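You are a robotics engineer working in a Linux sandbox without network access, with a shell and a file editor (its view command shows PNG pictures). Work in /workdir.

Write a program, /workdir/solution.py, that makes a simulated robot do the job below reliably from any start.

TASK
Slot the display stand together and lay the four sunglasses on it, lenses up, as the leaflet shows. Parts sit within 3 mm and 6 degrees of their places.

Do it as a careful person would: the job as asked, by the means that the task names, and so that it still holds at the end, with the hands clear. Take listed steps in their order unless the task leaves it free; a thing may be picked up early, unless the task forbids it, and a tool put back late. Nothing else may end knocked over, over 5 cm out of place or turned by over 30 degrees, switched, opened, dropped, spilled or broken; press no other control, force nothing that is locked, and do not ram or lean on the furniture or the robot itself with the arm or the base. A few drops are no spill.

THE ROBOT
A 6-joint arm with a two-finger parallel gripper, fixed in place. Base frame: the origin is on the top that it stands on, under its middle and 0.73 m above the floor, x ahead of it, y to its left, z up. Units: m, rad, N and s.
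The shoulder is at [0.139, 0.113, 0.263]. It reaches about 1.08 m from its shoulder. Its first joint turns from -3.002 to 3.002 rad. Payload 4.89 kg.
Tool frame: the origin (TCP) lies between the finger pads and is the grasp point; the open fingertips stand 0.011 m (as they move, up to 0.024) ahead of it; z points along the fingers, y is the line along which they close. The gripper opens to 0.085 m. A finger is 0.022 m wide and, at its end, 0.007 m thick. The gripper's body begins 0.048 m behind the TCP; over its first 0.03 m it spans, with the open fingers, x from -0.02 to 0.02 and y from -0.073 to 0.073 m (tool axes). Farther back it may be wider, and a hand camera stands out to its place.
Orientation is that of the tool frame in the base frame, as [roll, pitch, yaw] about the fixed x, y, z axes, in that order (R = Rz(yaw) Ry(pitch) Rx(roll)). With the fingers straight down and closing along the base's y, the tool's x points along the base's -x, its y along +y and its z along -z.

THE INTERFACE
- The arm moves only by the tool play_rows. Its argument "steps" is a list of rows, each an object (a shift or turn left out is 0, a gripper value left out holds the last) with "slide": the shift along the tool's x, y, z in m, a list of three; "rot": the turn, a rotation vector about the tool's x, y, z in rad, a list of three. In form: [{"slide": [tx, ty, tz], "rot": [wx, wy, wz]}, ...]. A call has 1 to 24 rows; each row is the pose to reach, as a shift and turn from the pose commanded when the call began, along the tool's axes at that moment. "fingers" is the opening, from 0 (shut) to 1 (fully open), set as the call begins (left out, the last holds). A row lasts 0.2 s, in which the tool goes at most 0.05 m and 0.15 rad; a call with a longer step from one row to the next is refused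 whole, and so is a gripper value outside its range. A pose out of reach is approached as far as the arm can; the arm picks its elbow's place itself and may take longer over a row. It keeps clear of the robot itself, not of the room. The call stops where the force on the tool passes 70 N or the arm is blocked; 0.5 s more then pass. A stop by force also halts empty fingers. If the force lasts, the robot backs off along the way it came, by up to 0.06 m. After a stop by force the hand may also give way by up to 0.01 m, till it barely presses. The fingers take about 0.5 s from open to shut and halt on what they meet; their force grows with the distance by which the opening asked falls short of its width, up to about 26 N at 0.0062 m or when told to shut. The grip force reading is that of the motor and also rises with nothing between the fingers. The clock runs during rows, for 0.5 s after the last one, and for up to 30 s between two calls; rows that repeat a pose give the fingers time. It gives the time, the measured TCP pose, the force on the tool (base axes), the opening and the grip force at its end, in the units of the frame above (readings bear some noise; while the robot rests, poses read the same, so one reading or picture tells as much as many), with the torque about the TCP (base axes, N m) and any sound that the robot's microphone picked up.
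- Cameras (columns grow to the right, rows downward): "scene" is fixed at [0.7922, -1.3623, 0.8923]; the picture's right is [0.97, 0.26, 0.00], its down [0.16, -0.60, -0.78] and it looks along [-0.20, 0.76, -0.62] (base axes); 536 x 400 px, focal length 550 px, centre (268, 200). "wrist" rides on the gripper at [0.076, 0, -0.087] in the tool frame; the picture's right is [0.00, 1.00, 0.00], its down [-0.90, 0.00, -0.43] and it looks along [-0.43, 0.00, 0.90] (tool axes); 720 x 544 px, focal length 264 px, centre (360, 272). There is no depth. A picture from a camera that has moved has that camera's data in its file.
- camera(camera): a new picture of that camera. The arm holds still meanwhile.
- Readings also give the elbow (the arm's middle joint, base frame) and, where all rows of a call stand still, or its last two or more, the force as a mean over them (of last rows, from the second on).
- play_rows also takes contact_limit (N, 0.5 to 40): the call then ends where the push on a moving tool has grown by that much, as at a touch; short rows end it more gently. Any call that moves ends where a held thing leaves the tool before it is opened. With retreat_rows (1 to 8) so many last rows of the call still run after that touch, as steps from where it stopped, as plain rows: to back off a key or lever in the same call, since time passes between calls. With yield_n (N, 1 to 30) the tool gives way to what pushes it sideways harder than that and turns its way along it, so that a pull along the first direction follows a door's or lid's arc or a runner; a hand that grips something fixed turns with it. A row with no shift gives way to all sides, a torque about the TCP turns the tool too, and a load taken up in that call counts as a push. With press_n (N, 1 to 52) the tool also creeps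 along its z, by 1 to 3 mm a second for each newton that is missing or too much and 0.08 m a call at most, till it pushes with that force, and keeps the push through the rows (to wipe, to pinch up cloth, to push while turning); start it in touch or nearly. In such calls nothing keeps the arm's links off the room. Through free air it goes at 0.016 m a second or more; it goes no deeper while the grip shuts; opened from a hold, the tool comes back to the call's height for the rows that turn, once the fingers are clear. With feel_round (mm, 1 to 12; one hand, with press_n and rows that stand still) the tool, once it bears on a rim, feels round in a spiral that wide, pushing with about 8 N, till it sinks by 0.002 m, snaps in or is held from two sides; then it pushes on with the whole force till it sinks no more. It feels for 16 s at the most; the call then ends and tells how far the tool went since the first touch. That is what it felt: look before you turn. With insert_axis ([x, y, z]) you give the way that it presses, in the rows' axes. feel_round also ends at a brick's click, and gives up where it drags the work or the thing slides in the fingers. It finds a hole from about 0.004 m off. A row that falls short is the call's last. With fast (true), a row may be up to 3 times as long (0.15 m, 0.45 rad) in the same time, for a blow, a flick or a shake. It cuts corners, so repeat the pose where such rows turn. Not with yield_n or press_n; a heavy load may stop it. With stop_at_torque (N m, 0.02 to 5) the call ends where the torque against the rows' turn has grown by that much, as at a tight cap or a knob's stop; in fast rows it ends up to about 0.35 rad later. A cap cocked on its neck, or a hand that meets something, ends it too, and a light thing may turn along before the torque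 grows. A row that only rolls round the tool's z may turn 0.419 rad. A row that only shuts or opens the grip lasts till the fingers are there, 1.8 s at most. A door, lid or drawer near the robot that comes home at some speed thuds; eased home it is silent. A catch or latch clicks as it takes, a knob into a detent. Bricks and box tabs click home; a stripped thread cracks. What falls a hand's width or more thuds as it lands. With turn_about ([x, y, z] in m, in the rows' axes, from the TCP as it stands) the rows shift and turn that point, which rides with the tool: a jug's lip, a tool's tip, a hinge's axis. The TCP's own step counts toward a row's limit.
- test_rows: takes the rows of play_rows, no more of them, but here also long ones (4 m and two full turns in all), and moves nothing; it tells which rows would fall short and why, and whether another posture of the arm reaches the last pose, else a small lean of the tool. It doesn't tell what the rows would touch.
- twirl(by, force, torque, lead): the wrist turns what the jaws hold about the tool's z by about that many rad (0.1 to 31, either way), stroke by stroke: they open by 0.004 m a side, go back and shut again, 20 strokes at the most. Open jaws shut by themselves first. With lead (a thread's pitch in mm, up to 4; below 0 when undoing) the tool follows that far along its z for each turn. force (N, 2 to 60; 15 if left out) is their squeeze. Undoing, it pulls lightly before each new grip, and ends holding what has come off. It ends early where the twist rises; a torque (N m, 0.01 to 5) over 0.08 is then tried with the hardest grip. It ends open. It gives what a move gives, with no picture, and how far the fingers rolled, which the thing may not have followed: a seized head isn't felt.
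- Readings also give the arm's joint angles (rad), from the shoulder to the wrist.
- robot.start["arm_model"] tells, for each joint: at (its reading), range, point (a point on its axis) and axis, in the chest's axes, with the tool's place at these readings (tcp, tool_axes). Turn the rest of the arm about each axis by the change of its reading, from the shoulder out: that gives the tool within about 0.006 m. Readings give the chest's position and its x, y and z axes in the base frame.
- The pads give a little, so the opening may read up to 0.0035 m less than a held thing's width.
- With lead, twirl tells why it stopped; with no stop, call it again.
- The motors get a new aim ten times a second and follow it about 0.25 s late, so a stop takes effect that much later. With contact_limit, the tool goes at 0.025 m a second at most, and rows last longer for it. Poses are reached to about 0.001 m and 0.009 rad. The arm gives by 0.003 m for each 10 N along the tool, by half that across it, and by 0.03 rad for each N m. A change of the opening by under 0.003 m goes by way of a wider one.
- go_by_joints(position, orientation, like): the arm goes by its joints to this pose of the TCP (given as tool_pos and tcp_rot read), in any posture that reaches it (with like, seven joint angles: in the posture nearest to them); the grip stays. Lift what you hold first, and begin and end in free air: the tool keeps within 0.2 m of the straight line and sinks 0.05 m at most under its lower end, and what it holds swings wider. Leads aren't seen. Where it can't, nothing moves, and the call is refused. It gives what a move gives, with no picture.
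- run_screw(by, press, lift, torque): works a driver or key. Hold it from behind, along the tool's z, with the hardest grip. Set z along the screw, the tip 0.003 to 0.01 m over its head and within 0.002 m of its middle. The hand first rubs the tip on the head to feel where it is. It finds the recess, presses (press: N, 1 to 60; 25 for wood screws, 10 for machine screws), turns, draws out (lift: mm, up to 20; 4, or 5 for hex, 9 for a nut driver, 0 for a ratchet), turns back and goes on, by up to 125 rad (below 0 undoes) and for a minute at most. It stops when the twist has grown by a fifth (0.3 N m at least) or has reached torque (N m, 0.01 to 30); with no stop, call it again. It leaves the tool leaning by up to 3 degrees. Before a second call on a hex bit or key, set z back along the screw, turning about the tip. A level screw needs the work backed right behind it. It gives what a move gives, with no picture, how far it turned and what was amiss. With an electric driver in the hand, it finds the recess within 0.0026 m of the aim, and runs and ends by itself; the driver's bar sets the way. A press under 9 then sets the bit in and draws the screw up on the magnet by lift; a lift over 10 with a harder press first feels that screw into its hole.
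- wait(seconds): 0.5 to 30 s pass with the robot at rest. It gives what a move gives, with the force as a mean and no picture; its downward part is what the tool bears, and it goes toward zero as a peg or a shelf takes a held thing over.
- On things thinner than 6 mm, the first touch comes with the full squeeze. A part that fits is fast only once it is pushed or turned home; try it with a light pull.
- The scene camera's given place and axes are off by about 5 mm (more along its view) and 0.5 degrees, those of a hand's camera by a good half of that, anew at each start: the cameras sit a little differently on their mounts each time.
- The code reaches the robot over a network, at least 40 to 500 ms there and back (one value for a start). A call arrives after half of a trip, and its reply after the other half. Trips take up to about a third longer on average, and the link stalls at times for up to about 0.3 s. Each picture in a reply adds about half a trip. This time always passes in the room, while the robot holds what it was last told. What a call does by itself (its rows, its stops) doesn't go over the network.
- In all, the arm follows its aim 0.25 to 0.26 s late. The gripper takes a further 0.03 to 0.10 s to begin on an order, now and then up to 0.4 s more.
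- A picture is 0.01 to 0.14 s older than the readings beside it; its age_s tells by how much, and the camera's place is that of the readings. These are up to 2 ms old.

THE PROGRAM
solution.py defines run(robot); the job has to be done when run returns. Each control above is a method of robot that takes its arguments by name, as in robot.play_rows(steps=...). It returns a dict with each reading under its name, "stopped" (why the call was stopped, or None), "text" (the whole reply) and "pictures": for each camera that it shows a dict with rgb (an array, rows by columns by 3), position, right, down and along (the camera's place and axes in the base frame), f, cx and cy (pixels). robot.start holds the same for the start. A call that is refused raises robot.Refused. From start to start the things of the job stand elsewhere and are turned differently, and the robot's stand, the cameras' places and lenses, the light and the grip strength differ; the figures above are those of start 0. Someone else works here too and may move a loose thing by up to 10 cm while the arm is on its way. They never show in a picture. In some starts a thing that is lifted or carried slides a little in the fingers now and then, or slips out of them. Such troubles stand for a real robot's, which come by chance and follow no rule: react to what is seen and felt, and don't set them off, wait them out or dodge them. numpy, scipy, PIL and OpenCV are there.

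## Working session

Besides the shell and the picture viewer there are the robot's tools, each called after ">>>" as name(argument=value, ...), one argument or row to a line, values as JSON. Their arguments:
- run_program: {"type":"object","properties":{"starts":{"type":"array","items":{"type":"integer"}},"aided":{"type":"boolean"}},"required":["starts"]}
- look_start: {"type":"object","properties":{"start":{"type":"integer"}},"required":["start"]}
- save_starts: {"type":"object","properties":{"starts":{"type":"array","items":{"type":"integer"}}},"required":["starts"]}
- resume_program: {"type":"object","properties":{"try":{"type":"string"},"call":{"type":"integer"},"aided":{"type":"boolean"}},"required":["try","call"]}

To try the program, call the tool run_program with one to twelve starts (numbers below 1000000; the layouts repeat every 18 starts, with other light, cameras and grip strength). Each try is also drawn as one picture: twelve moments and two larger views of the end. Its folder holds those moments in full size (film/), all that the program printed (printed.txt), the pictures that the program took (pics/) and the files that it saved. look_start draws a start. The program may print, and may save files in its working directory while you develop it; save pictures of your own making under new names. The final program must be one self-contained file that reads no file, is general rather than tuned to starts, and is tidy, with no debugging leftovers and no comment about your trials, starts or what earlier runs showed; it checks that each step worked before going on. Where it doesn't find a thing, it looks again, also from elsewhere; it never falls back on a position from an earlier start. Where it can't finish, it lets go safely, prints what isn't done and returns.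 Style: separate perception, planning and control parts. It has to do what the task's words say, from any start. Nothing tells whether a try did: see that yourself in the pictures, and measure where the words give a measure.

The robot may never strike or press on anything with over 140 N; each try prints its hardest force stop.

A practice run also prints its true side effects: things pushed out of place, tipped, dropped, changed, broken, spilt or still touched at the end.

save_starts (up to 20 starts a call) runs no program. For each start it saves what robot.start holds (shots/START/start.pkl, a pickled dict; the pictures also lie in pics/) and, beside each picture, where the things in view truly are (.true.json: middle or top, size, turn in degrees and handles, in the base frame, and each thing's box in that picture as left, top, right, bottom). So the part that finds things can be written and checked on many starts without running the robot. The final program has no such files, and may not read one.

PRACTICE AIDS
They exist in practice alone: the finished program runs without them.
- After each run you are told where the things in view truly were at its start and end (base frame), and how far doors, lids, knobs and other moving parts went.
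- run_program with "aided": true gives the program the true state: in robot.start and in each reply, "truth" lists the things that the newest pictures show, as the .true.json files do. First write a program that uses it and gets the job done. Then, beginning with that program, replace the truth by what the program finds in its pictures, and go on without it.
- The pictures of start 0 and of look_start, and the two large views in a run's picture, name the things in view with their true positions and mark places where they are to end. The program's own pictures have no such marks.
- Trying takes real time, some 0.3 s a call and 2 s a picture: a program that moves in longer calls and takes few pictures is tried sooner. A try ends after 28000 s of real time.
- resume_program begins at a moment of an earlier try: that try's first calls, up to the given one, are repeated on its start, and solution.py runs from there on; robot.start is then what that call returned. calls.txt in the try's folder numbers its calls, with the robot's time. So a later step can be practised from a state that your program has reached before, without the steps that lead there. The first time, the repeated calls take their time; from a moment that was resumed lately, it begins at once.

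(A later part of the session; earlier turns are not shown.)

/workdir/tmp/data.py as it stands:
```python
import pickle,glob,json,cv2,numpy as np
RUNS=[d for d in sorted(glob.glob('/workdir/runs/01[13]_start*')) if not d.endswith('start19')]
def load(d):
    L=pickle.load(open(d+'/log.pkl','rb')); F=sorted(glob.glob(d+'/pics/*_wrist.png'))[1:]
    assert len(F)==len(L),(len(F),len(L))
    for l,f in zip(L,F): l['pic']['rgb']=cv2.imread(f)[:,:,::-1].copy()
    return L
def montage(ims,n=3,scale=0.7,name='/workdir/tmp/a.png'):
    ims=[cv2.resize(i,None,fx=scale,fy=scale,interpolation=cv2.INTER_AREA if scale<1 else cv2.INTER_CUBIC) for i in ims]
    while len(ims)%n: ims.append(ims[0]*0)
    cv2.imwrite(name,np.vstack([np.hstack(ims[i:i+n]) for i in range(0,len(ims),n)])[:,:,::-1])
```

```bash
cd /workdir/tmp; python3 build.py chaos.py; cat src/z_dev.py | head -120
```

```text
# ---------------- dev ----------------
import pickle, time, traceback
np.set_printoptions(precision=1, suppress=True, linewidth=170)
LOG = []; MOVES = []; STATE = {'calls': 0}
def p6(T): t = twist_of(T); return np.r_[t[:3], t[3:] * 1000]
class Spy:
    def __init__(s, robot): s.r = robot; s.start = robot.start; s.Refused = robot.Refused
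    def __getattr__(s, name):
        def call(**kw):
            o = getattr(s.r, name)(**kw); STATE['calls'] += 1; STATE['reply'] = o
            if name == 'camera':
                p = o['pictures'][kw['camera']]
                w = STATE.get('worker')
                LOG.append(dict(call=STATE['calls'], pic={k: v for k, v in p.items() if k != 'rgb'}, truth=o.get('truth'), state=snapshot(w)))
            else:
                STATE['clock'] = o.get('clock')
                if name == 'play_rows': MOVES.append((STATE['calls'], len(kw['steps']), {k: v for k, v in kw.items() if k != 'steps'}, o['tool_pos'], o['tcp_rot'], o['force'], o['gripper_width'], o['stopped']))
                extra = [l for l in o['text'].split('\n') if l.split(':')[0] not in ('clock','tool_pos','tcp_rot','force','ft_torque','gripper_width','grasp_force','joint angles','elbow','chest position','chest axes',"joints allow a turn about the tool's z of",'mean force') and 'as much as was asked; the commanded pose now lies' not in l]
                if extra and name == 'play_rows': print('    !', STATE['calls'], extra)
                if name == 'test_rows' and 'fall short' in o['text']:
                    w = STATE['worker']; last = w.arm.aim @ motion(np.r_[1000 * np.array(kw['steps'][-1]['slide']), kw['steps'][-1]['rot']])
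                    print('    test', STATE['calls'], len(kw['steps']), last[:3, 3], 100 * last[:3, 2], 100 * last[:3, 0], round(wrist_angle(last), 2), o['text'][:400].replace('\n', '|'))
            return o
        return call
def snapshot(w):
    if w is None: return None
    b, a = w.bench, w.arm
    return dict(correction=a.camera.correction, cast=a.camera.cast, opening=a.opening, aim=a.aim, pose=a.pose, base=b.base and b.base.pose,
                fitted={s.name: i.pose for s, i in b.fitted.items()}, loose=[(i.kind.name, i.pose) for i in b.loose], astray=[i.astray for i in b.loose], holders=[(list(HOLDERS).index(i.kind), i.pose) for i in b.holders], layby=b.layby, leaflet=b.leaflet and b.leaflet.pose,
                load=a.load and (a.load.kind.name, a.load.hold, vars(a.load.grasp)))
def restore(w, s):
    K = {x.kind.name: x.kind for x in SEATS}; S = {x.name: x for x in SEATS}; b, a = w.bench, w.arm
    a.camera.correction, a.camera.cast, a.aim = s['correction'], s['cast'], s['aim']
    b.base = None if s['base'] is None else Item(BASE, s['base']); b.fitted = {S[n]: Item(S[n].kind, p) for n, p in s['fitted'].items()}
    b.loose = [Item(K[n], p) for n, p in s['loose']]
    for i, flag in zip(b.loose, s.get('astray', [])): i.astray = flag
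    b.holders = [Item(list(HOLDERS)[k], p) for k, p in s['holders']]; b.layby = s.get('layby'); b.leaflet = None if s.get('leaflet') is None else Item(LEAFLET, s['leaflet'])
    if s['load']:
        g = Grasp(np.eye(4), K[s['load'][0]].width, 0, 0); vars(g).update(s['load'][2]); a.load = Load(K[s['load'][0]], g, s['load'][1])
def wrap(owner, name, after=None, before=None):
    f = getattr(owner, name) if owner else globals()[name]
    def g(*a, **k):
        pre = before(*a, **k) if before else None
        STATE['depth'] = STATE.get('depth', 0) + (owner is None)
        try: r = f(*a, **k)
        finally: STATE['depth'] -= (owner is None)
        if after: after(r, pre, *a, **k)
        return r
    setattr(owner, name, g) if owner else globals().__setitem__(name, g)
def fs(f): return f'{f.support:.2f},{f.outline:.2f}*{f.tint:.2f}/{f.visible}'
def after_refine(r, pre, shape, guess, *a, **k):
    if STATE['depth'] == 0: print('    refine', fs(r), p6(inv(guess) @ r.pose))
def after_search(r, pre, shape, guess, *a, **k):
    if STATE['depth'] == 0: print('    search', ' '.join(fs(f) for f in r[:5]), p6(inv(guess) @ r[0].pose) if r else '')
def after_length(r, pre, shape, guess, *a, **k): print('    length', fs(r), p6(inv(guess) @ r.pose))
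wrap(None, 'refine_lengthwise', after_length)
def after_grasp(r, pre, w, item, seat):
    if r: print('    grasp', r.final, r.width, r.tool[:3, 3].round(), (100 * r.tool[:3, 2]).round(), 'cost', round(r.cost, 2), 'room', round(hand_gap(w.bench.points(item), item.pose @ r.tool, r.opening), 1), 'at', item.middle, 'tilt', round(tilt_of(item.pose @ r.tool), 2))
    else: print('    no grasp', item.middle)
def after_examine(r, pre, b, item, views): print('  examine', STATE['calls'], r, item.middle, item.pose[:3, 0] * 100, item.pose[:3, 2] * 100)
def before_examine(*a): STATE['depth'] = STATE.get('depth', 0) + 1
def after_examine2(r, pre, *a): STATE['depth'] -= 1; after_examine(r, pre, *a)
wrap(Bench, 'examine', after_examine2, before_examine)
def after_any(r, pre, *a): print("    anyway", [fs(f) for f in r[:3]], r[0].pose[:3, 3])
wrap(None, 'search_any_way_up', after_any)
def after_layby(r, pre, b, v): print('    layby', p6(b.layby))
wrap(Bench, 'spot_layby', after_layby)
def after_lay(r, pre, w, seat): print('  laid', STATE['calls'], p6(inv(w.bench.layby) @ w.bench.loose[-1].pose), 'tool', p6(inv(w.bench.layby) @ w.arm.pose)[:3], 100 * w.arm.pose[:3, 2])
wrap(Worker, 'lay_over', after_lay)
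def after_drag(r, pre, w, item, seat): print('  shoved', STATE['calls'], w.tried[-1][:3, 3], 100 * w.tried[-1][:3, 2], item.middle - pre, 'room', round(hand_gap(w.bench.points(item), w.tried[-1], 0), 1))
wrap(Worker, 'push_clear', after_drag, lambda w, item, seat: item.middle)
def after_leaflet(r, pre, b, v): print('  leaflet', b.leaflet and p6(b.leaflet.pose))
wrap(Bench, 'spot_leaflet', after_leaflet)
def after_out(r, pre, *a): print('    way out', r[:2, 3])
wrap(None, 'way_out', after_out)
wrap(Worker, 'choose_grasp', after_grasp)
wrap(None, 'refine', after_refine); wrap(None, 'search', after_search)
def before_fit(w, seat):
    print(f"== {seat.name} call {STATE['calls']} clock {STATE.get('clock')} cpu {time.process_time():.0f}")
    STATE.setdefault('marks', {}).setdefault(seat.name, (STATE['calls'], snapshot(w)))
wrap(Worker, 'fit', before=before_fit)
def after_line(r, pre, w, seat, aside): STATE['target'] = w.bench.target(seat) @ (np.eye(4) if seat.kind.in_holder else aside)
wrap(Worker, 'line_up', after_line)
def after_touch(r, pre, w, seat): print('    hold', p6(w.arm.load.hold @ w.arm.load.grasp.tool))
wrap(Worker, 'touch_off', after_touch)
def after_creep(r, pre, arm, poses, limit=None):
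    if 'target' not in STATE: return
    if limit and not arm.load: print('    push', STATE['calls'], int(r), p6(inv(STATE['target']) @ arm.pose @ DOWN), arm.force)
    if limit and arm.load:
        foot = frame(*foot_of(arm.load.kind))
        print('    peck', STATE['calls'], int(r), p6(inv(STATE['target'] @ foot) @ arm.pose @ arm.load.hold @ foot), arm.force)
wrap(Arm, 'creep', after_creep)
def after_press(r, pre, arm, poses, force):
    if arm.load and 'target' in STATE: foot = frame(*foot_of(arm.load.kind)); print('    twist', STATE['calls'], p6(inv(STATE['target'] @ foot) @ arm.pose @ arm.load.hold @ foot), arm.force)
wrap(Arm, 'press', after_press)
def after_fingers(r, pre, arm, opening): print('    fingers', round(opening, 1), round(arm.opening, 1), arm.force)
wrap(Arm, 'set_fingers', after_fingers)
def after_check(r, pre, w, seat): print('  placed', seat.name, r, p6(inv(w.bench.base.pose @ seat.place) @ w.bench.fitted[seat].pose) if seat in w.bench.fitted else None)
wrap(Worker, 'check', after_check)
def after_init(r, pre, w, robot): STATE['worker'] = w
wrap(Worker, '__init__', after_init)
real_run = run
import builtins
OUT = []
def print(*a): OUT.append(' '.join(str(x) for x in a) + ('' if str(a[0])[0] in ' =' else f' @{STATE["calls"]}'))
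def run(robot):
    try: globals().get('experiment', real_run)(Spy(robot))
    except Setback as e: print('SETBACK', e)
    except Exception: print(traceback.format_exc()[-900:])
    pickle.dump(dict(log=LOG, moves=MOVES, marks=STATE.get('marks')), open('log.pkl', 'wb'))
    print('end calls', STATE['calls'], 'clock', STATE.get('clock'), 'cpu', round(time.process_time()))
    open('trace.txt', 'w').write('\n'.join(OUT) + '\n'); builtins.print('\n'.join([l for l in OUT[:-1] if l[0] not in ' =' or l.startswith('  placed') and 'False' in l][-5:] + OUT[-1:]))
```

>>> run_program(
  starts=[98,99,100,101,102,103],
  aided=true,
)

```text
start 98: the program ran to its end; ended at 3134 s after 1358 calls; force stops 0; side effects: none; picture: runs/059_start98/film.png
truly, at the start (base frame, m): stand base middle [0.44, -0.44, 0.009], turned 90.0 degrees; stepped cheek middle [0.421, -0.157, 0.057], turned 90.0 degrees; forked post middle [0.594, -0.149, 0.075], turned 90.0 degrees; stepped cheek middle [0.421, -0.121, 0.057], turned 90.0 degrees; forked post middle [0.594, -0.093, 0.075], turned 90.0 degrees; mirror sign middle [0.439, -0.084, 0.054], turned -180.0 degrees; front rail middle [0.51, -0.76, 0.018], turned 179.0 degrees; shelf board middle [0.542, -0.658, 0.015], turned 179.0 degrees; white sunglasses middle [0.539, -0.22, 0.013], turned -168.0 degrees; front rail middle [0.338, -0.757, 0.018], turned 179.0 degrees; shelf board middle [0.356, -0.654, 0.015], turned 179.0 degrees; green sunglasses middle [0.353, -0.284, 0.013], turned 172.0 degrees; front rail middle [0.51, -0.724, 0.018], turned 179.0 degrees; shelf board middle [0.543, -0.578, 0.015], turned 179.0 degrees; purple sunglasses middle [0.545, -0.289, 0.013], turned 177.0 degrees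; front rail middle [0.338, -0.721, 0.018], turned 179.0 degrees
truly, at the end (base frame, m): stand base middle [0.487, -0.474, 0.009], turned 91.0 degrees; stepped cheek middle [0.496, -0.424, 0.057], turned 91.0 degrees; forked post middle [0.352, -0.405, 0.076], turned 91.0 degrees; stepped cheek middle [0.498, -0.524, 0.057], turned 91.0 degrees; forked post middle [0.355, -0.549, 0.076], turned 91.0 degrees; mirror sign middle [0.423, -0.157, 0.022], turned 173.0 degrees; front rail middle [0.555, -0.473, 0.06], turned 91.0 degrees; shelf board middle [0.401, -0.591, 0.063], turned 58.0 degrees; white sunglasses middle [0.589, -0.471, 0.057], turned 91.0 degrees; front rail middle [0.429, -0.475, 0.104], turned 91.0 degrees; shelf board middle [0.463, -0.474, 0.085], turned 91.0 degrees; green sunglasses middle [0.525, -0.473, 0.079], turned 92.0 degrees; front rail middle [0.618, -0.471, 0.038], turned 91.0 degrees; shelf board middle [0.588, -0.472, 0.041], turned 91.0 degrees; purple sunglasses middle [0.468, -0.473, 0.101], turned 91.0 degrees; front rail middle [0.492, -0.474, 0.082], turned 91.0 degrees
yellow sunglasses: does not sit right yet @1323
  placed yellow sunglasses False None
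yellow sunglasses: does not sit right yet @1357
Not done: sign, yellow sunglasses @1358
chaos rail of step 1:ok/40, board of step 3:ok/47, sign:FAIL/156, purple sunglasses:ok/308, yellow sunglasses:FAIL/418 @1358
end calls 1358 clock 3134.0 cpu 675 @1358

start 99: the program ran to its end; ended at 2060 s after 714 calls; force stops 0; side effects: none; picture: runs/059_start99/film.png
truly, at the start (base frame, m): stand base middle [0.409, -0.434, 0.009], turned 87.0 degrees; stepped cheek middle [0.326, -0.117, 0.057], turned 89.0 degrees; forked post middle [0.499, -0.111, 0.075], turned 89.0 degrees; stepped cheek middle [0.327, -0.081, 0.057], turned 89.0 degrees; forked post middle [0.5, -0.055, 0.075], turned 89.0 degrees; mirror sign middle [0.345, -0.044, 0.054], turned 179.0 degrees; front rail middle [0.471, -0.758, 0.018], turned 180.0 degrees; shelf board middle [0.495, -0.667, 0.015], turned 180.0 degrees; white sunglasses middle [0.501, -0.19, 0.013], turned 172.0 degrees; front rail middle [0.299, -0.758, 0.018], turned 180.0 degrees; shelf board middle [0.309, -0.666, 0.015], turned 180.0 degrees; green sunglasses middle [0.268, -0.284, 0.013], turned -169.0 degrees; front rail middle [0.471, -0.722, 0.018], turned 180.0 degrees; shelf board middle [0.495, -0.587, 0.015], turned 180.0 degrees; purple sunglasses middle [0.484, -0.288, 0.013], turned 177.0 degrees; front rail middle [0.299, -0.722, 0.018], turned 180.0 degrees
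truly, at the end (base frame, m): stand base middle [0.409, -0.434, 0.009], turned 87.0 degrees; stepped cheek middle [0.421, -0.384, 0.057], turned 87.0 degrees; forked post middle [0.499, -0.111, 0.075], turned 89.0 degrees; stepped cheek middle [0.417, -0.484, 0.057], turned 87.0 degrees; forked post middle [0.5, -0.055, 0.075], turned 89.0 degrees; mirror sign middle [0.345, -0.043, 0.054], turned 179.0 degrees; front rail middle [0.477, -0.437, 0.06], turned 88.0 degrees; shelf board middle [0.495, -0.667, 0.015], turned 180.0 degrees; white sunglasses middle [0.501, -0.19, 0.013], turned 172.0 degrees; front rail middle [0.351, -0.432, 0.104], turned 88.0 degrees; shelf board middle [0.309, -0.666, 0.015], turned 180.0 degrees; green sunglasses middle [0.271, -0.313, 0.013], turned 174.0 degrees; front rail middle [0.54, -0.44, 0.038], turned 88.0 degrees; shelf board middle [0.511, -0.439, 0.041], turned 88.0 degrees; purple sunglasses middle [0.483, -0.283, 0.013], turned -179.0 degrees; front rail middle [0.414, -0.434, 0.082], turned -92.0 degrees
board of step 3: the board cannot be gripped where it lies @682
board of step 3: the board cannot be gripped where it lies @697
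board of step 3: the board cannot be gripped where it lies @712
Not done: board of step 2, board of step 3, board of step 4, first post, second post, sign, white sunglasses, green sunglasses, purple sunglasses, yellow sunglasses @714
chaos second cheek:ok/90, rail of step 3:ok/67, board of step 2:FAIL/195, board of step 3:FAIL/186 @714
end calls 714 clock 2059.4 cpu 500 @714

start 100: the program ran to its end; ended at 1357 s after 549 calls; force stops 0; side effects: none; picture: runs/059_start100/film.png
truly, at the start (base frame, m): stand base middle [0.363, -0.394, 0.009], turned 91.0 degrees; stepped cheek middle [0.374, -0.066, 0.057], turned 85.0 degrees; forked post middle [0.547, -0.074, 0.075], turned 85.0 degrees; stepped cheek middle [0.378, -0.03, 0.057], turned 85.0 degrees; forked post middle [0.553, -0.018, 0.075], turned 85.0 degrees; mirror sign middle [0.399, 0.006, 0.054], turned 175.0 degrees; front rail middle [0.482, -0.706, 0.018], turned -180.0 degrees; shelf board middle [0.478, -0.611, 0.015], turned 180.0 degrees; white sunglasses middle [0.469, -0.15, 0.013], turned -179.0 degrees; front rail middle [0.31, -0.707, 0.018], turned -180.0 degrees; shelf board middle [0.292, -0.611, 0.015], turned 180.0 degrees; green sunglasses middle [0.3, -0.245, 0.013], turned -176.0 degrees; front rail middle [0.482, -0.67, 0.018], turned -180.0 degrees; shelf board middle [0.478, -0.531, 0.015], turned 180.0 degrees; purple sunglasses middle [0.502, -0.219, 0.013], turned -172.0 degrees; front rail middle [0.31, -0.671, 0.018], turned -180.0 degrees
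truly, at the end (base frame, m): stand base middle [0.363, -0.394, 0.009], turned 91.0 degrees; stepped cheek middle [0.372, -0.344, 0.057], turned 91.0 degrees; forked post middle [0.233, -0.421, 0.025], turned 2.0 degrees; stepped cheek middle [0.375, -0.444, 0.057], turned 91.0 degrees; forked post middle [0.553, -0.018, 0.075], turned 85.0 degrees; mirror sign middle [0.399, 0.006, 0.054], turned 175.0 degrees; front rail middle [0.305, -0.396, 0.104], turned 91.0 degrees; shelf board middle [0.276, -0.396, 0.107], turned 91.0 degrees; white sunglasses middle [0.469, -0.15, 0.013], turned -179.0 degrees; front rail middle [0.368, -0.394, 0.082], turned -89.0 degrees; shelf board middle [0.339, -0.395, 0.085], turned 91.0 degrees; green sunglasses middle [0.3, -0.245, 0.013], turned -176.0 degrees; front rail middle [0.494, -0.391, 0.038], turned 91.0 degrees; shelf board middle [0.465, -0.392, 0.041], turned 91.0 degrees; purple sunglasses middle [0.502, -0.219, 0.013], turned -172.0 degrees; front rail middle [0.432, -0.393, 0.06], turned 91.0 degrees
first post: the post cannot be gripped where it lies @504
first post: the post cannot be gripped where it lies @533
first post: the post cannot be gripped where it lies @548
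Not done: first post, second post, sign, white sunglasses, green sunglasses, purple sunglasses, yellow sunglasses @549
chaos second cheek:ok/43, rail of step 3:ok/46, board of step 4:ok/49, first post:FAIL/200 @549
end calls 549 clock 1357.2 cpu 352 @549

start 101: the program ran to its end; ended at 2422 s after 974 calls; force stops 0; side effects: none; picture: runs/059_start101/film.png
truly, at the start (base frame, m): stand base middle [0.347, -0.384, 0.009], turned 92.0 degrees; stepped cheek middle [0.329, -0.071, 0.057], turned 87.0 degrees; forked post middle [0.502, -0.074, 0.075], turned 87.0 degrees; stepped cheek middle [0.331, -0.035, 0.057], turned 87.0 degrees; forked post middle [0.505, -0.018, 0.075], turned 87.0 degrees; mirror sign middle [0.351, 0.001, 0.054], turned 177.0 degrees; front rail middle [0.394, -0.707, 0.018], turned -178.0 degrees; shelf board middle [0.428, -0.602, 0.015], turned -179.0 degrees; white sunglasses middle [0.435, -0.168, 0.013], turned 179.0 degrees; front rail middle [0.223, -0.714, 0.018], turned -178.0 degrees; shelf board middle [0.242, -0.606, 0.015], turned -179.0 degrees; green sunglasses middle [0.221, -0.25, 0.013], turned 179.0 degrees; front rail middle [0.393, -0.671, 0.018], turned -178.0 degrees; shelf board middle [0.427, -0.522, 0.015], turned -179.0 degrees; purple sunglasses middle [0.415, -0.237, 0.013], turned -176.0 degrees; front rail middle [0.221, -0.678, 0.018], turned -178.0 degrees
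truly, at the end (base frame, m): stand base middle [0.347, -0.384, 0.009], turned 92.0 degrees; stepped cheek middle [0.355, -0.334, 0.057], turned 92.0 degrees; forked post middle [0.211, -0.317, 0.076], turned 92.0 degrees; stepped cheek middle [0.359, -0.434, 0.057], turned 92.0 degrees; forked post middle [0.217, -0.461, 0.076], turned 92.0 degrees; mirror sign middle [0.381, 0.062, 0.002], turned 177.0 degrees; front rail middle [0.415, -0.382, 0.06], turned 92.0 degrees; shelf board middle [0.26, -0.387, 0.107], turned 92.0 degrees; white sunglasses middle [0.448, -0.38, 0.057], turned 91.0 degrees; front rail middle [0.289, -0.386, 0.104], turned -88.0 degrees; shelf board middle [0.323, -0.385, 0.085], turned 92.0 degrees; green sunglasses middle [0.385, -0.383, 0.079], turned 91.0 degrees; front rail middle [0.477, -0.379, 0.038], turned 92.0 degrees; shelf board middle [0.448, -0.38, 0.041], turned 92.0 degrees; purple sunglasses middle [0.323, -0.385, 0.101], turned 91.0 degrees; front rail middle [0.352, -0.384, 0.082], turned 92.0 degrees
sign: the sign cannot be gripped where it lies @947
sign: the sign cannot be gripped where it lies @960
sign: the sign cannot be gripped where it lies @973
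Not done: sign @974
chaos rail of step 4:ok/46, board of step 1:ok/43, first post:ok/47, sign:FAIL/155, white sunglasses:ok/64, sign:FAIL/148 @974
end calls 974 clock 2421.8 cpu 375 @974

start 102: the program ran to its end; ended at 4208 s after 1604 calls; force stops 0; side effects: none; picture: runs/059_start102/film.png
truly, at the start (base frame, m): stand base middle [0.398, -0.443, 0.009], turned 88.0 degrees; stepped cheek middle [0.363, -0.123, 0.057], turned 94.0 degrees; forked post middle [0.535, -0.104, 0.075], turned 94.0 degrees; stepped cheek middle [0.36, -0.087, 0.057], turned 94.0 degrees; forked post middle [0.531, -0.048, 0.075], turned 94.0 degrees; mirror sign middle [0.376, -0.048, 0.054], turned -176.0 degrees; front rail middle [0.493, -0.763, 0.018], turned -180.0 degrees; shelf board middle [0.528, -0.661, 0.015], turned 180.0 degrees; white sunglasses middle [0.508, -0.212, 0.013], turned -179.0 degrees; front rail middle [0.321, -0.764, 0.018], turned -180.0 degrees; shelf board middle [0.342, -0.661, 0.015], turned 180.0 degrees; green sunglasses middle [0.333, -0.277, 0.013], turned -180.0 degrees; front rail middle [0.493, -0.727, 0.018], turned -180.0 degrees; shelf board middle [0.528, -0.581, 0.015], turned 180.0 degrees; purple sunglasses middle [0.506, -0.283, 0.013], turned -170.0 degrees; front rail middle [0.321, -0.728, 0.018], turned -180.0 degrees
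truly, at the end (base frame, m): stand base middle [0.398, -0.443, 0.009], turned 88.0 degrees; stepped cheek middle [0.409, -0.393, 0.057], turned 88.0 degrees; forked post middle [0.267, -0.367, 0.076], turned 88.0 degrees; stepped cheek middle [0.406, -0.493, 0.057], turned 88.0 degrees; forked post middle [0.263, -0.512, 0.076], turned 88.0 degrees; mirror sign middle [0.28, -0.164, 0.021], turned -132.0 degrees; front rail middle [0.339, -0.441, 0.104], turned 89.0 degrees; shelf board middle [0.31, -0.441, 0.107], turned 88.0 degrees; white sunglasses middle [0.5, -0.217, 0.015], turned 170.0 degrees; front rail middle [0.402, -0.443, 0.082], turned 89.0 degrees; shelf board middle [0.373, -0.442, 0.085], turned 88.0 degrees; green sunglasses middle [0.333, -0.277, 0.013], turned -180.0 degrees; front rail middle [0.528, -0.446, 0.038], turned -92.0 degrees; shelf board middle [0.499, -0.445, 0.041], turned 89.0 degrees; purple sunglasses middle [0.506, -0.283, 0.013], turned -170.0 degrees; front rail middle [0.465, -0.444, 0.06], turned 88.0 degrees
white sunglasses: no good hold on the white sunglasses was found @1431
white sunglasses: no good hold on the white sunglasses was found @1516
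white sunglasses: no good hold on the white sunglasses was found @1602
Not done: sign, white sunglasses, green sunglasses, purple sunglasses, yellow sunglasses @1604
chaos rail of step 1:ok/70, board of step 3:ok/70, second post:ok/72, sign:FAIL/176, white sunglasses:FAIL/889 @1604
end calls 1604 clock 4207.5 cpu 1216 @1604

start 103: the program ran to its end; ended at 2739 s after 1250 calls; force stops 0; side effects: none; picture: runs/059_start103/film.png
truly, at the start (base frame, m): stand base middle [0.414, -0.426, 0.009], turned 86.0 degrees; stepped cheek middle [0.303, -0.149, 0.057], turned 92.0 degrees; forked post middle [0.476, -0.134, 0.075], turned 92.0 degrees; stepped cheek middle [0.302, -0.113, 0.057], turned 92.0 degrees; forked post middle [0.474, -0.078, 0.075], turned 92.0 degrees; mirror sign middle [0.318, -0.075, 0.054], turned -178.0 degrees; front rail middle [0.511, -0.759, 0.018], turned -178.0 degrees; shelf board middle [0.54, -0.651, 0.015], turned -179.0 degrees; white sunglasses middle [0.552, -0.221, 0.013], turned 180.0 degrees; front rail middle [0.339, -0.764, 0.018], turned -178.0 degrees; shelf board middle [0.354, -0.654, 0.015], turned -179.0 degrees; green sunglasses middle [0.358, -0.284, 0.013], turned 175.0 degrees; front rail middle [0.51, -0.723, 0.018], turned -178.0 degrees; shelf board middle [0.538, -0.571, 0.015], turned -179.0 degrees; purple sunglasses middle [0.541, -0.287, 0.013], turned 179.0 degrees; front rail middle [0.338, -0.728, 0.018], turned -178.0 degrees
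truly, at the end (base frame, m): stand base middle [0.414, -0.426, 0.009], turned 86.0 degrees; stepped cheek middle [0.427, -0.377, 0.057], turned 86.0 degrees; forked post middle [0.286, -0.344, 0.076], turned 86.0 degrees; stepped cheek middle [0.419, -0.477, 0.057], turned 86.0 degrees; forked post middle [0.275, -0.488, 0.076], turned -94.0 degrees; mirror sign middle [0.333, -0.131, 0.022], turned 178.0 degrees; front rail middle [0.48, -0.431, 0.06], turned 86.0 degrees; shelf board middle [0.326, -0.419, 0.107], turned 86.0 degrees; white sunglasses middle [0.513, -0.434, 0.057], turned 85.0 degrees; front rail middle [0.355, -0.422, 0.104], turned 86.0 degrees; shelf board middle [0.388, -0.424, 0.085], turned 86.0 degrees; green sunglasses middle [0.451, -0.43, 0.079], turned 85.0 degrees; front rail middle [0.543, -0.436, 0.038], turned 86.0 degrees; shelf board middle [0.514, -0.434, 0.041], turned 86.0 degrees; purple sunglasses middle [0.39, -0.426, 0.101], turned 85.0 degrees; front rail middle [0.418, -0.426, 0.082], turned 86.0 degrees
sign: the sign cannot be gripped where it lies @1223
sign: the sign cannot be gripped where it lies @1236
sign: the sign cannot be gripped where it lies @1249
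Not done: sign @1250
chaos second cheek:ok/49, rail of step 4:ok/41, board of step 2:ok/49, second post:ok/249, sign:FAIL/157, white sunglasses:ok/185, sign:FAIL/148 @1250
end calls 1250 clock 2739.3 cpu 534 @1250
```

```bash
cd /workdir; for s in 98 99 100 101 102 103; do echo "=== $s"; grep -E "DROP|^[a-zA-Z]" runs/059_start$s/trace.txt | cut -c1-150 | uniq -c | awk '{ $1=""; print }' | head -50; done
```

```text
=== 98
 DROP 74 rail [ 509.1 -722.6 97.5] in stand [ 68.9 -283.5 97.5]
 rail of step 1: the rail slipped out of the fingers @76
 board of step 1: the board slipped out of the fingers @197
 DROP 275 board [ 357.2 -600.3 148.8] in stand [ -81.7 -161.1 148.8]
 board of step 3: the board slipped out of the fingers @277
 DROP 414 sign [ 427.7 -112.7 225.9] in stand [-12.6 326.2 225.9]
 sign: the sign slipped out of the fingers @416
 sign: the sign cannot be gripped where it lies @429
 sign: the sign cannot be gripped where it lies @442
 sign: the sign cannot be gripped where it lies @455
 sign: the sign cannot be gripped where it lies @468
 sign: the sign cannot be gripped where it lies @481
 sign: the sign cannot be gripped where it lies @494
 sign: the sign cannot be gripped where it lies @507
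 sign: the sign cannot be gripped where it lies @520
 sign: the sign cannot be gripped where it lies @533
 sign: the sign cannot be gripped where it lies @546
 sign: the sign cannot be gripped where it lies @559
 purple sunglasses: the purple sunglasses has been moved @637
 DROP 659 purple sunglasses [ 491.5 -208.2 61.7] in stand [ 51.9 230.6 61.7]
 purple sunglasses: the purple sunglasses slipped out of the fingers @661
 purple sunglasses: the purple sunglasses is not where it was @703
 purple sunglasses: the fingers met something on the way to the purple sunglasses @741
 purple sunglasses: the fingers met something on the way to the purple sunglasses @762
 purple sunglasses: the fingers met something on the way to the purple sunglasses @783
 purple sunglasses: the fingers met something on the way to the purple sunglasses @803
 purple sunglasses: the fingers met something on the way to the purple sunglasses @824
 purple sunglasses: the fingers met something on the way to the purple sunglasses @845
 purple sunglasses: the fingers met something on the way to the purple sunglasses @866
 purple sunglasses: the fingers met something on the way to the purple sunglasses @887
 yellow sunglasses: something is in the way @953
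 yellow sunglasses: the yellow sunglasses does not go in @1016
 yellow sunglasses: does not sit right yet @1057
 yellow sunglasses: does not sit right yet @1090
 yellow sunglasses: does not sit right yet @1124
 yellow sunglasses: does not sit right yet @1156
 yellow sunglasses: does not sit right yet @1189
 yellow sunglasses: does not sit right yet @1223
 yellow sunglasses: does not sit right yet @1256
 yellow sunglasses: does not sit right yet @1289
 yellow sunglasses: does not sit right yet @1323
 yellow sunglasses: does not sit right yet @1357
 Not done: sign, yellow sunglasses @1358
 chaos rail of step 1:ok/40, board of step 3:ok/47, sign:FAIL/156, purple sunglasses:ok/308, yellow sunglasses:FAIL/418 @1358
 end calls 1358 clock 3134.0 cpu 675 @1358
=== 99
 first cheek: the cheek does not go all the way in @39
 DROP 74 cheek [ 361.3 -263.3 215.2] in stand [-55.4 168.6 215.2]
 second cheek: the cheek slipped out of the fingers @76
 DROP 208 rail [ 334.7 -627.8 147.7] in stand [ -65.8 -196.9 147.7]
 rail of step 3: the rail slipped out of the fingers @210
 DROP 333 board [ 333.6 -537.1 145.5] in stand [ -70.5 -106.9 145.5]
 board of step 2: the board slipped out of the fingers @335
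 board of step 2: the fingers met something on the way to the board @356
 board of step 2: the fingers met something on the way to the board @378
 board of step 2: the board cannot be gripped where it lies @394
 board of step 2: the board cannot be gripped where it lies @409
 board of step 2: the board cannot be gripped where it lies @424
 board of step 2: the board cannot be gripped where it lies @439
 board of step 2: the board cannot be gripped where it lies @454
 board of step 2: the board cannot be gripped where it lies @469
 board of step 2: the board cannot be gripped where it lies @484
 board of step 2: the board cannot be gripped where it lies @499
 board of step 2: the board cannot be gripped where it lies @514
 board of step 3: the fingers met something on the way to the board @539
 board of step 3: the fingers met something on the way to the board @561
 board of step 3: the board cannot be gripped where it lies @577
 board of step 3: the board cannot be gripped where it lies @592
 board of step 3: the board cannot be gripped where it lies @607
 board of step 3: the board cannot be gripped where it lies @622
 board of step 3: the board cannot be gripped where it lies @637
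 board of step 3: the board cannot be gripped where it lies @652
 board of step 3: the board cannot be gripped where it lies @667
 board of step 3: the board cannot be gripped where it lies @682
 board of step 3: the board cannot be gripped where it lies @697
 board of step 3: the board cannot be gripped where it lies @712
 Not done: board of step 2, board of step 3, board of step 4, first post, second post, sign, white sunglasses, green sunglasses, purple sunglasses, yel
 chaos second cheek:ok/90, rail of step 3:ok/67, board of step 2:FAIL/195, board of step 3:FAIL/186 @714
 end calls 714 clock 2059.4 cpu 500 @714
=== 100
 DROP 50 cheek [ 364.5 -177.2 181.3] in stand [ 6.6 216.9 181.3]
 second cheek: the cheek slipped out of the fingers @52
 DROP 140 rail [ 341.2 -518.2 149.1] in stand [ -25.4 -123.2 149.1]
 rail of step 3: the rail slipped out of the fingers @142
 DROP 295 board [ 437.1 -574.6 145.6] in stand [ 69.5 -182.3 145.6]
 board of step 4: the board slipped out of the fingers @297
 DROP 359 post [ 234.5 -311.9 211.8] in stand [-126.4 85.8 211.8]
 first post: the post slipped out of the fingers @361
 first post: the post cannot be gripped where it lies @384
 first post: the post cannot be gripped where it lies @399
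 first post: the post cannot be gripped where it lies @414
 first post: the post cannot be gripped where it lies @429
 first post: the post cannot be gripped where it lies @444
 first post: the post cannot be gripped where it lies @459
 first post: the post cannot be gripped where it lies @474
 first post: the post cannot be gripped where it lies @489
 first post: the post cannot be gripped where it lies @504
 first post: the post cannot be gripped where it lies @533
 first post: the post cannot be gripped where it lies @548
 Not done: first post, second post, sign, white sunglasses, green sunglasses, purple sunglasses, yellow sunglasses @549
 chaos second cheek:ok/43, rail of step 3:ok/46, board of step 4:ok/49, first post:FAIL/200 @549
 end calls 549 clock 1357.2 cpu 352 @549
=== 101
 DROP 159 rail [ 224.8 -707.2 150.8] in stand [-135.7 -319. 150.8]
 rail of step 4: the rail slipped out of the fingers @161
 DROP 211 board [ 426.5 -522.1 42.8] in stand [ 73.2 -141.7 42.8]
 board of step 1: the board slipped out of the fingers @213
 DROP 340 post [502.8 -73.5 131. ] in stand [166.6 303.9 131. ]
 first post: the post slipped out of the fingers @342
 DROP 434 sign [374.7 5.7 191.8] in stand [ 41.8 387.5 191.8]
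 sign: the sign slipped out of the fingers @436
 sign: the sign cannot be gripped where it lies @449
 sign: the sign cannot be gripped where it lies @462
 sign: the sign cannot be gripped where it lies @475
 sign: the sign cannot be gripped where it lies @488
 sign: the sign cannot be gripped where it lies @501
 sign: the sign cannot be gripped where it lies @514
 sign: the sign cannot be gripped where it lies @527
 sign: the sign cannot be gripped where it lies @540
 sign: the sign cannot be gripped where it lies @553
 sign: the sign cannot be gripped where it lies @566
 sign: the sign cannot be gripped where it lies @579
 DROP 616 white sunglasses [ 434.7 -170.5 109.1] in stand [ 95.4 209.2 109.1]
 white sunglasses: the white sunglasses slipped out of the fingers @618
 yellow sunglasses: something is in the way @759
 yellow sunglasses: does not sit right yet @786
 sign: the sign cannot be gripped where it lies @830
 sign: the sign cannot be gripped where it lies @843
 sign: the sign cannot be gripped where it lies @856
 sign: the sign cannot be gripped where it lies @869
 sign: the sign cannot be gripped where it lies @882
 sign: the sign cannot be gripped where it lies @895
 sign: the sign cannot be gripped where it lies @908
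 sign: the sign cannot be gripped where it lies @921
 sign: the sign cannot be gripped where it lies @934
 sign: the sign cannot be gripped where it lies @947
 sign: the sign cannot be gripped where it lies @960
 sign: the sign cannot be gripped where it lies @973
 Not done: sign @974
 chaos rail of step 4:ok/46, board of step 1:ok/43, first post:ok/47, sign:FAIL/155, white sunglasses:ok/64, sign:FAIL/148 @974
 end calls 974 clock 2421.8 cpu 375 @974
=== 102
 second cheek: the cheek slipped out of the fingers @48
 DROP 92 rail [ 502.1 -631.8 105.2] in stand [ 110.1 -186.2 105.2]
 rail of step 1: the rail slipped out of the fingers @94
 DROP 293 board [ 341.8 -661.7 67. ] in stand [ -49. -220.2 67. ]
 board of step 3: the board slipped out of the fingers @295
 board of step 3: the board slipped out of the fingers @316
 DROP 429 post [530.8 -47.2 153.2] in stand [122.8 398.8 153.2]
 second post: the post slipped out of the fingers @431
 DROP 520 sign [ 294.7 -334.9 224.7] in stand [-105.8 105.5 224.7]
 sign: the sign slipped out of the fingers @522
 sign: the sign cannot be gripped where it lies @536
 sign: the sign cannot be gripped where it lies @551
 sign: the sign cannot be gripped where it lies @566
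 sign: the sign cannot be gripped where it lies @581
 sign: the sign cannot be gripped where it lies @596
 sign: the sign cannot be gripped where it lies @611
 sign: the sign cannot be gripped where it lies @626
 sign: the sign cannot be gripped where it lies @641
 sign: the sign cannot be gripped where it lies @656
 sign: the sign cannot be gripped where it lies @671
 sign: the sign cannot be gripped where it lies @686
 DROP 724 white sunglasses [ 507.5 -214.8 61.7] in stand [104.1 231. 61.7]
 white sunglasses: the white sunglasses slipped out of the fingers @726
 white sunglasses: the white sunglasses is not where it was @810
 white sunglasses: no good hold on the white sunglasses was found @892
 white sunglasses: no good hold on the white sunglasses was found @978
 white sunglasses: no good hold on the white sunglasses was found @1067
 white sunglasses: the white sunglasses is not where it was @1085
 white sunglasses: no good hold on the white sunglasses was found @1174
 white sunglasses: no good hold on the white sunglasses was found @1259
 white sunglasses: no good hold on the white sunglasses was found @1345
 white sunglasses: no good hold on the white sunglasses was found @1431
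 white sunglasses: no good hold on the white sunglasses was found @1516
 white sunglasses: no good hold on the white sunglasses was found @1602
 Not done: sign, white sunglasses, green sunglasses, purple sunglasses, yellow sunglasses @1604
 chaos rail of step 1:ok/70, board of step 3:ok/70, second post:ok/72, sign:FAIL/176, white sunglasses:FAIL/889 @1604
 end calls 1604 clock 4207.5 cpu 1216 @1604
=== 103
 DROP 69 cheek [ 286.1 -113.4 76.8] in stand [-149.8 302.2 76.8]
 second cheek: the cheek slipped out of the fingers @71
 DROP 191 rail [ 338.2 -764.1 55.1] in stand [ -50.5 -343.3 55.1]
 rail of step 4: the rail slipped out of the fingers @193
 DROP 269 board [ 447.5 -450.2 149.9] in stand [ 36.1 -22.3 149.9]
 board of step 2: the board slipped out of the fingers @271
 DROP 406 post [ 275.7 -479.8 250.2] in stand [-133.2 -64.3 250.2]
 second post: the post slipped out of the fingers @408
 second post: the post does not go in @506
 second post: the post does not go in @571
 DROP 675 sign [332.2 -82.2 226.1] in stand [-105.3 336.9 226.1]
 sign: the sign slipped out of the fingers @677
 sign: the sign cannot be gripped where it lies @690
 sign: the sign cannot be gripped where it lies @703
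 sign: the sign cannot be gripped where it lies @716
 sign: the sign cannot be gripped where it lies @729
 sign: the sign cannot be gripped where it lies @742
 sign: the sign cannot be gripped where it lies @755
 sign: the sign cannot be gripped where it lies @768
 sign: the sign cannot be gripped where it lies @781
 sign: the sign cannot be gripped where it lies @794
 sign: the sign cannot be gripped where it lies @807
 sign: the sign cannot be gripped where it lies @820
 DROP 859 white sunglasses [ 515.7 -381.7 109.5] in stand [ 98.8 51.1 109.5]
 white sunglasses: the white sunglasses slipped out of the fingers @861
 white sunglasses: the white sunglasses is not where it was @887
 white sunglasses: the white sunglasses is not where it was @917
 white sunglasses: the white sunglasses is not where it was @947
 sign: the sign cannot be gripped where it lies @1106
 sign: the sign cannot be gripped where it lies @1119
 sign: the sign cannot be gripped where it lies @1132
 sign: the sign cannot be gripped where it lies @1145
 sign: the sign cannot be gripped where it lies @1158
 sign: the sign cannot be gripped where it lies @1171
 sign: the sign cannot be gripped where it lies @1184
 sign: the sign cannot be gripped where it lies @1197
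 sign: the sign cannot be gripped where it lies @1210
 sign: the sign cannot be gripped where it lies @1223
 sign: the sign cannot be gripped where it lies @1236
 sign: the sign cannot be gripped where it lies @1249
 Not done: sign @1250
 chaos second cheek:ok/49, rail of step 4:ok/41, board of step 2:ok/49, second post:ok/249, sign:FAIL/157, white sunglasses:ok/185, sign:FAIL/148 @1250
 end calls 1250 clock 2739.3 cpu 534 @1250
```

```bash
cd /workdir/tmp; cat raw.py ov.py tr.sh env.py | head -120; grep -h "slipped out" ../runs/0[2-5]*/trace.txt ../runs/0[2-3]*/printed.txt 2>/dev/null | sed 's/.*: the //; s/ @.*//' | sort | uniq -c; grep -h "DROP" ../runs/0[2-5]*/trace.txt | awk '{print $3}' | sort | uniq -c
```

```text
"""raw.py RUN call[:x0,y0,w] ... -> raw pictures (or crops) in a.png"""
from env import *
tiles=[]
for a in sys.argv[1:]:
    if '_' in a: L=logof(a); continue
    c,*k=a.split(':'); im=cv2.imread(L[min(k for k in L if k>=int(c))]['file'])[:,:,::-1]
    if k: x,y,w=map(int,k[0].split(',')); im=im[y:y+w*3//4,x:x+w]
    tiles.append(cv2.resize(im,(560,420),interpolation=cv2.INTER_CUBIC))
montage(tiles,min(len(tiles),3 if len(tiles)>4 else 2),1.0 if len(tiles)<5 else 0.85)
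from env import *
L=logof(sys.argv[1]); calls=[int(a) for a in sys.argv[2:]]
if not calls: print(list(L)); sys.exit()
n=len(calls); montage([overlay(L[abs(c)]) if c>0 else cv2.resize(scene_of(L[-c])[0].image.astype(np.uint8),None,fx=2,fy=2) for c in calls],min(n,2 if n<5 else 3),1.0 if n==1 else 0.5 if n<5 else 0.36)
#!/bin/bash
# tr.sh RUN from-pattern [lines]
grep -v "^    \(refine\|search\|length\|peck\|twist\|push\|test\|fingers\|way out\|hold\)" /workdir/runs/$1*/trace.txt | grep -A ${3:-40} -m1 -- "$2" | cut -c1-190
import sys,time,pickle,glob,json,cv2,numpy as np; sys.path.insert(0,'/workdir/tmp')
import build
from data import montage
open('/workdir/tmp/_all.py','w').write(build.source())
from _all import *
np.set_printoptions(precision=2,suppress=True,linewidth=170)
KINDLIST=KINDS; KINDS={x.kind.name:x.kind for x in SEATS}; SEAT={x.name:x for x in SEATS}
def p6(T): t=twist_of(T); return np.r_[t[:3],t[3:]*1000]
def fs(f): return f'{f.support:.2f},{f.outline:.2f}*{f.tint:.2f}/{f.visible}'
def rundir(n): return glob.glob(f'/workdir/runs/{n}*')[0]
def logof(n):
    d=rundir(n); L=pickle.load(open(d+'/log.pkl','rb'))['log']; F=sorted((f for f in glob.glob(d+'/pics/*.png') if not f.split('/')[-1].startswith('000_')),key=lambda f:int(f.split('/')[-1].split('_')[0]))[-len(L):]
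    for l,f in zip(L,F): l['file']=f
    return {l['call']:l for l in L}
def scene_of(l):
    s=l['state']; cam=Camera(); cam.correction,cam.cast=s['correction'],s['cast']; b=Bench()
    b.base=None if s['base'] is None else Item(BASE,s['base']); b.fitted={SEAT[n]:Item(SEAT[n].kind,p) for n,p in s['fitted'].items()}; b.loose=[Item(KINDS[n],p) for n,p in s['loose']]
    for i,f in zip(b.loose,s.get('astray',[])): i.astray=f
    b.holders=[Item(list(HOLDERS)[k],p) for k,p in s.get('holders',[])]; b.layby=s.get('layby'); b.leaflet=None if s.get('leaflet') is None else Item(LEAFLET,s['leaflet'])
    v=View(dict(l['pic'],rgb=cv2.imread(l['file'])[:,:,::-1].copy()),s['opening'],cam)
    return v,b,(s['load'] and (KINDS[s['load'][0]],s['load'][1]))
def draw(view,items,scale=2):
    im=cv2.resize(view.image.astype(np.uint8),None,fx=scale,fy=scale,interpolation=cv2.INTER_CUBIC)
    bodies=[b for i in items for b in i.bodies]
    for i in items:
        P=carry(i.pose,i.kind.shape.edges[:,0]); ok=view.visible(P,bodies)
        for q in view.project(P[ok]): cv2.circle(im,tuple(int(v) for v in (q+0.5)*scale*8-4),6,(255,0,255),-1,cv2.LINE_AA,3)
    return im
def overlay(l,scale=2):
    v,b,h=scene_of(l); return draw(v,(b.items() if b.base else [])+([Item(h[0],v.tool@h[1])] if h else []),scale)
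     12 board slipped out of the fingers
     12 cheek slipped out of the fingers
      4 green sunglasses slipped out of the fingers
      8 post slipped out of the fingers
      1 purple sunglasses slipped out of the fingers
     27 rail slipped out of the fingers
      7 sign slipped out of the fingers
      5 white sunglasses slipped out of the fingers
      2 yellow sunglasses slipped out of the fingers
      9 board
      6 cheek
      2 green
      7 post
      1 purple
      9 rail
      7 sign
      3 white
      1 yellow
```

```bash
cd /workdir; for s in 98:429 101:449 102:536 103:690 99:394 100:384; do r=${s%:*}; c=${s#*:}; echo "== $r"; grep -n -B14 "@$c\$" runs/059_start$r/trace.txt | cut -c1-190 | grep -E "examine|grasp|layby|@|shoved|anyway"; done
```

```text
== 98
437-sign: the sign slipped out of the fingers @416
443-    anyway ['0.93,0.92*0.98/647', '0.93,0.91*0.97/647', '0.86,0.85*0.96/643'] [ 423.3 -167.3   23.3]
445-    anyway ['0.87,0.86*1.00/552', '0.87,0.86*1.00/552', '0.87,0.86*1.00/552'] [ 423.6 -167.2   23.4]
446-  examine 427 True [ 423.6 -166.9   24. ] [ 99.3 -11.4   0. ] [-11.4 -99.3   0. ]
448-    layby [648.6  89.9   0.   -0.    0.   -0.5]
449-    no grasp [ 423.6 -166.9   24. ]
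450:sign: the sign cannot be gripped where it lies @429
== 101
474-sign: the sign slipped out of the fingers @436
480-    anyway ['0.73,0.69*0.86/554', '0.70,0.66*0.87/553', '0.70,0.66*0.87/552'] [381.1  63.6   8.6]
482-    anyway ['0.82,0.76*0.97/552', '0.81,0.74*0.96/552', '0.69,0.63*0.89/374'] [380.7  62.7   2.2]
483-  examine 447 True [380.9  62.6   2. ] [99.8 -5.8  0. ] [ 5.8 99.8  0. ]
485-    layby [568.9 278.   -0.    0.    0.    6.9]
486-    no grasp [380.9  62.6   2. ]
487:sign: the sign cannot be gripped where it lies @449
== 102
523-sign: the sign slipped out of the fingers @522
529-    anyway ['0.94,0.93*0.95/946', '0.94,0.92*0.95/946', '0.51,0.47*0.78/709'] [ 279.9 -164.2   21.4]
531-    anyway ['0.99,0.99*0.82/351', '0.99,0.99*0.82/351', '0.63,0.61*0.49/301'] [ 341. -209.    0.]
533-    anyway ['0.95,0.92*1.00/487', '0.95,0.92*1.00/487', '0.57,0.54*0.99/349'] [ 280.7 -163.7   21.7]
534-  examine 536 True [ 280.9 -163.9   21.7] [66.7 74.5  0.7] [-74.5  66.6   1.6]
535-    no grasp [ 280.9 -163.9   21.7]
536:sign: the sign cannot be gripped where it lies @536
== 103
862-    anyway ['0.93,0.92*0.99/816', '0.93,0.92*0.99/816', '0.55,0.51*0.99/230'] [ 332.1 -130.5   22.4]
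866-    anyway ['0.93,0.92*1.00/552', '0.89,0.88*1.00/552', '0.82,0.82*0.86/216'] [ 331.9 -130.5   22.6]
867-  examine 690 True [ 332.1 -130.3   22.7] [100.   -2.8   0.3] [ -2.8 -99.9  -1.4]
868-    no grasp [ 332.1 -130.3   22.7]
869:sign: the sign cannot be gripped where it lies @690
== 99
349-    anyway ['0.98,0.97*0.93/443', '0.98,0.97*0.93/443', '0.98,0.97*0.93/443'] [ 349.5 -539.4   14.4]
350-  examine 394 True [ 349.5 -539.4   14.4] [ 99.4 -11.   -2.7] [ -1.7 -37.9  92.5]
351-    no grasp [ 349.5 -539.4   14.4]
352:board of step 2: the board cannot be gripped where it lies @394
== 100
394-    anyway ['0.95,0.93*0.64/110', '0.96,0.94*0.57/211', '0.77,0.73*0.72/255'] [308.8 -59.5  10.7]
396-    anyway ['0.78,0.74*0.59/274', '0.62,0.61*0.67/343', '0.62,0.60*0.68/343'] [308.7 -65.2  13.8]
397-  examine 374 True [313.6 -59.5  11. ] [ 8.1 87.9 47. ] [99.6 -9.3  0.1]
398-    anyway ['0.64,0.62*0.73/343', '0.63,0.62*0.73/343', '0.79,0.76*0.58/256'] [322.9 -21.   26.3]
399-  examine 381 True [313.8 -59.3  10.5] [ -8.1 -87.8 -47.3] [99.6 -9.3  0.1]
401-    layby [599.  173.3   0.   -0.    0.    0.3]
402-    no grasp [313.8 -59.3  10.5]
403:first post: the post cannot be gripped where it lies @384
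```

```bash
cd /workdir/tmp; python3 raw.py 059_start98 425 059_start101 445 059_start102 534 059_start103 688 059_start99 392 059_start100 372
```

```text
(no output)
```

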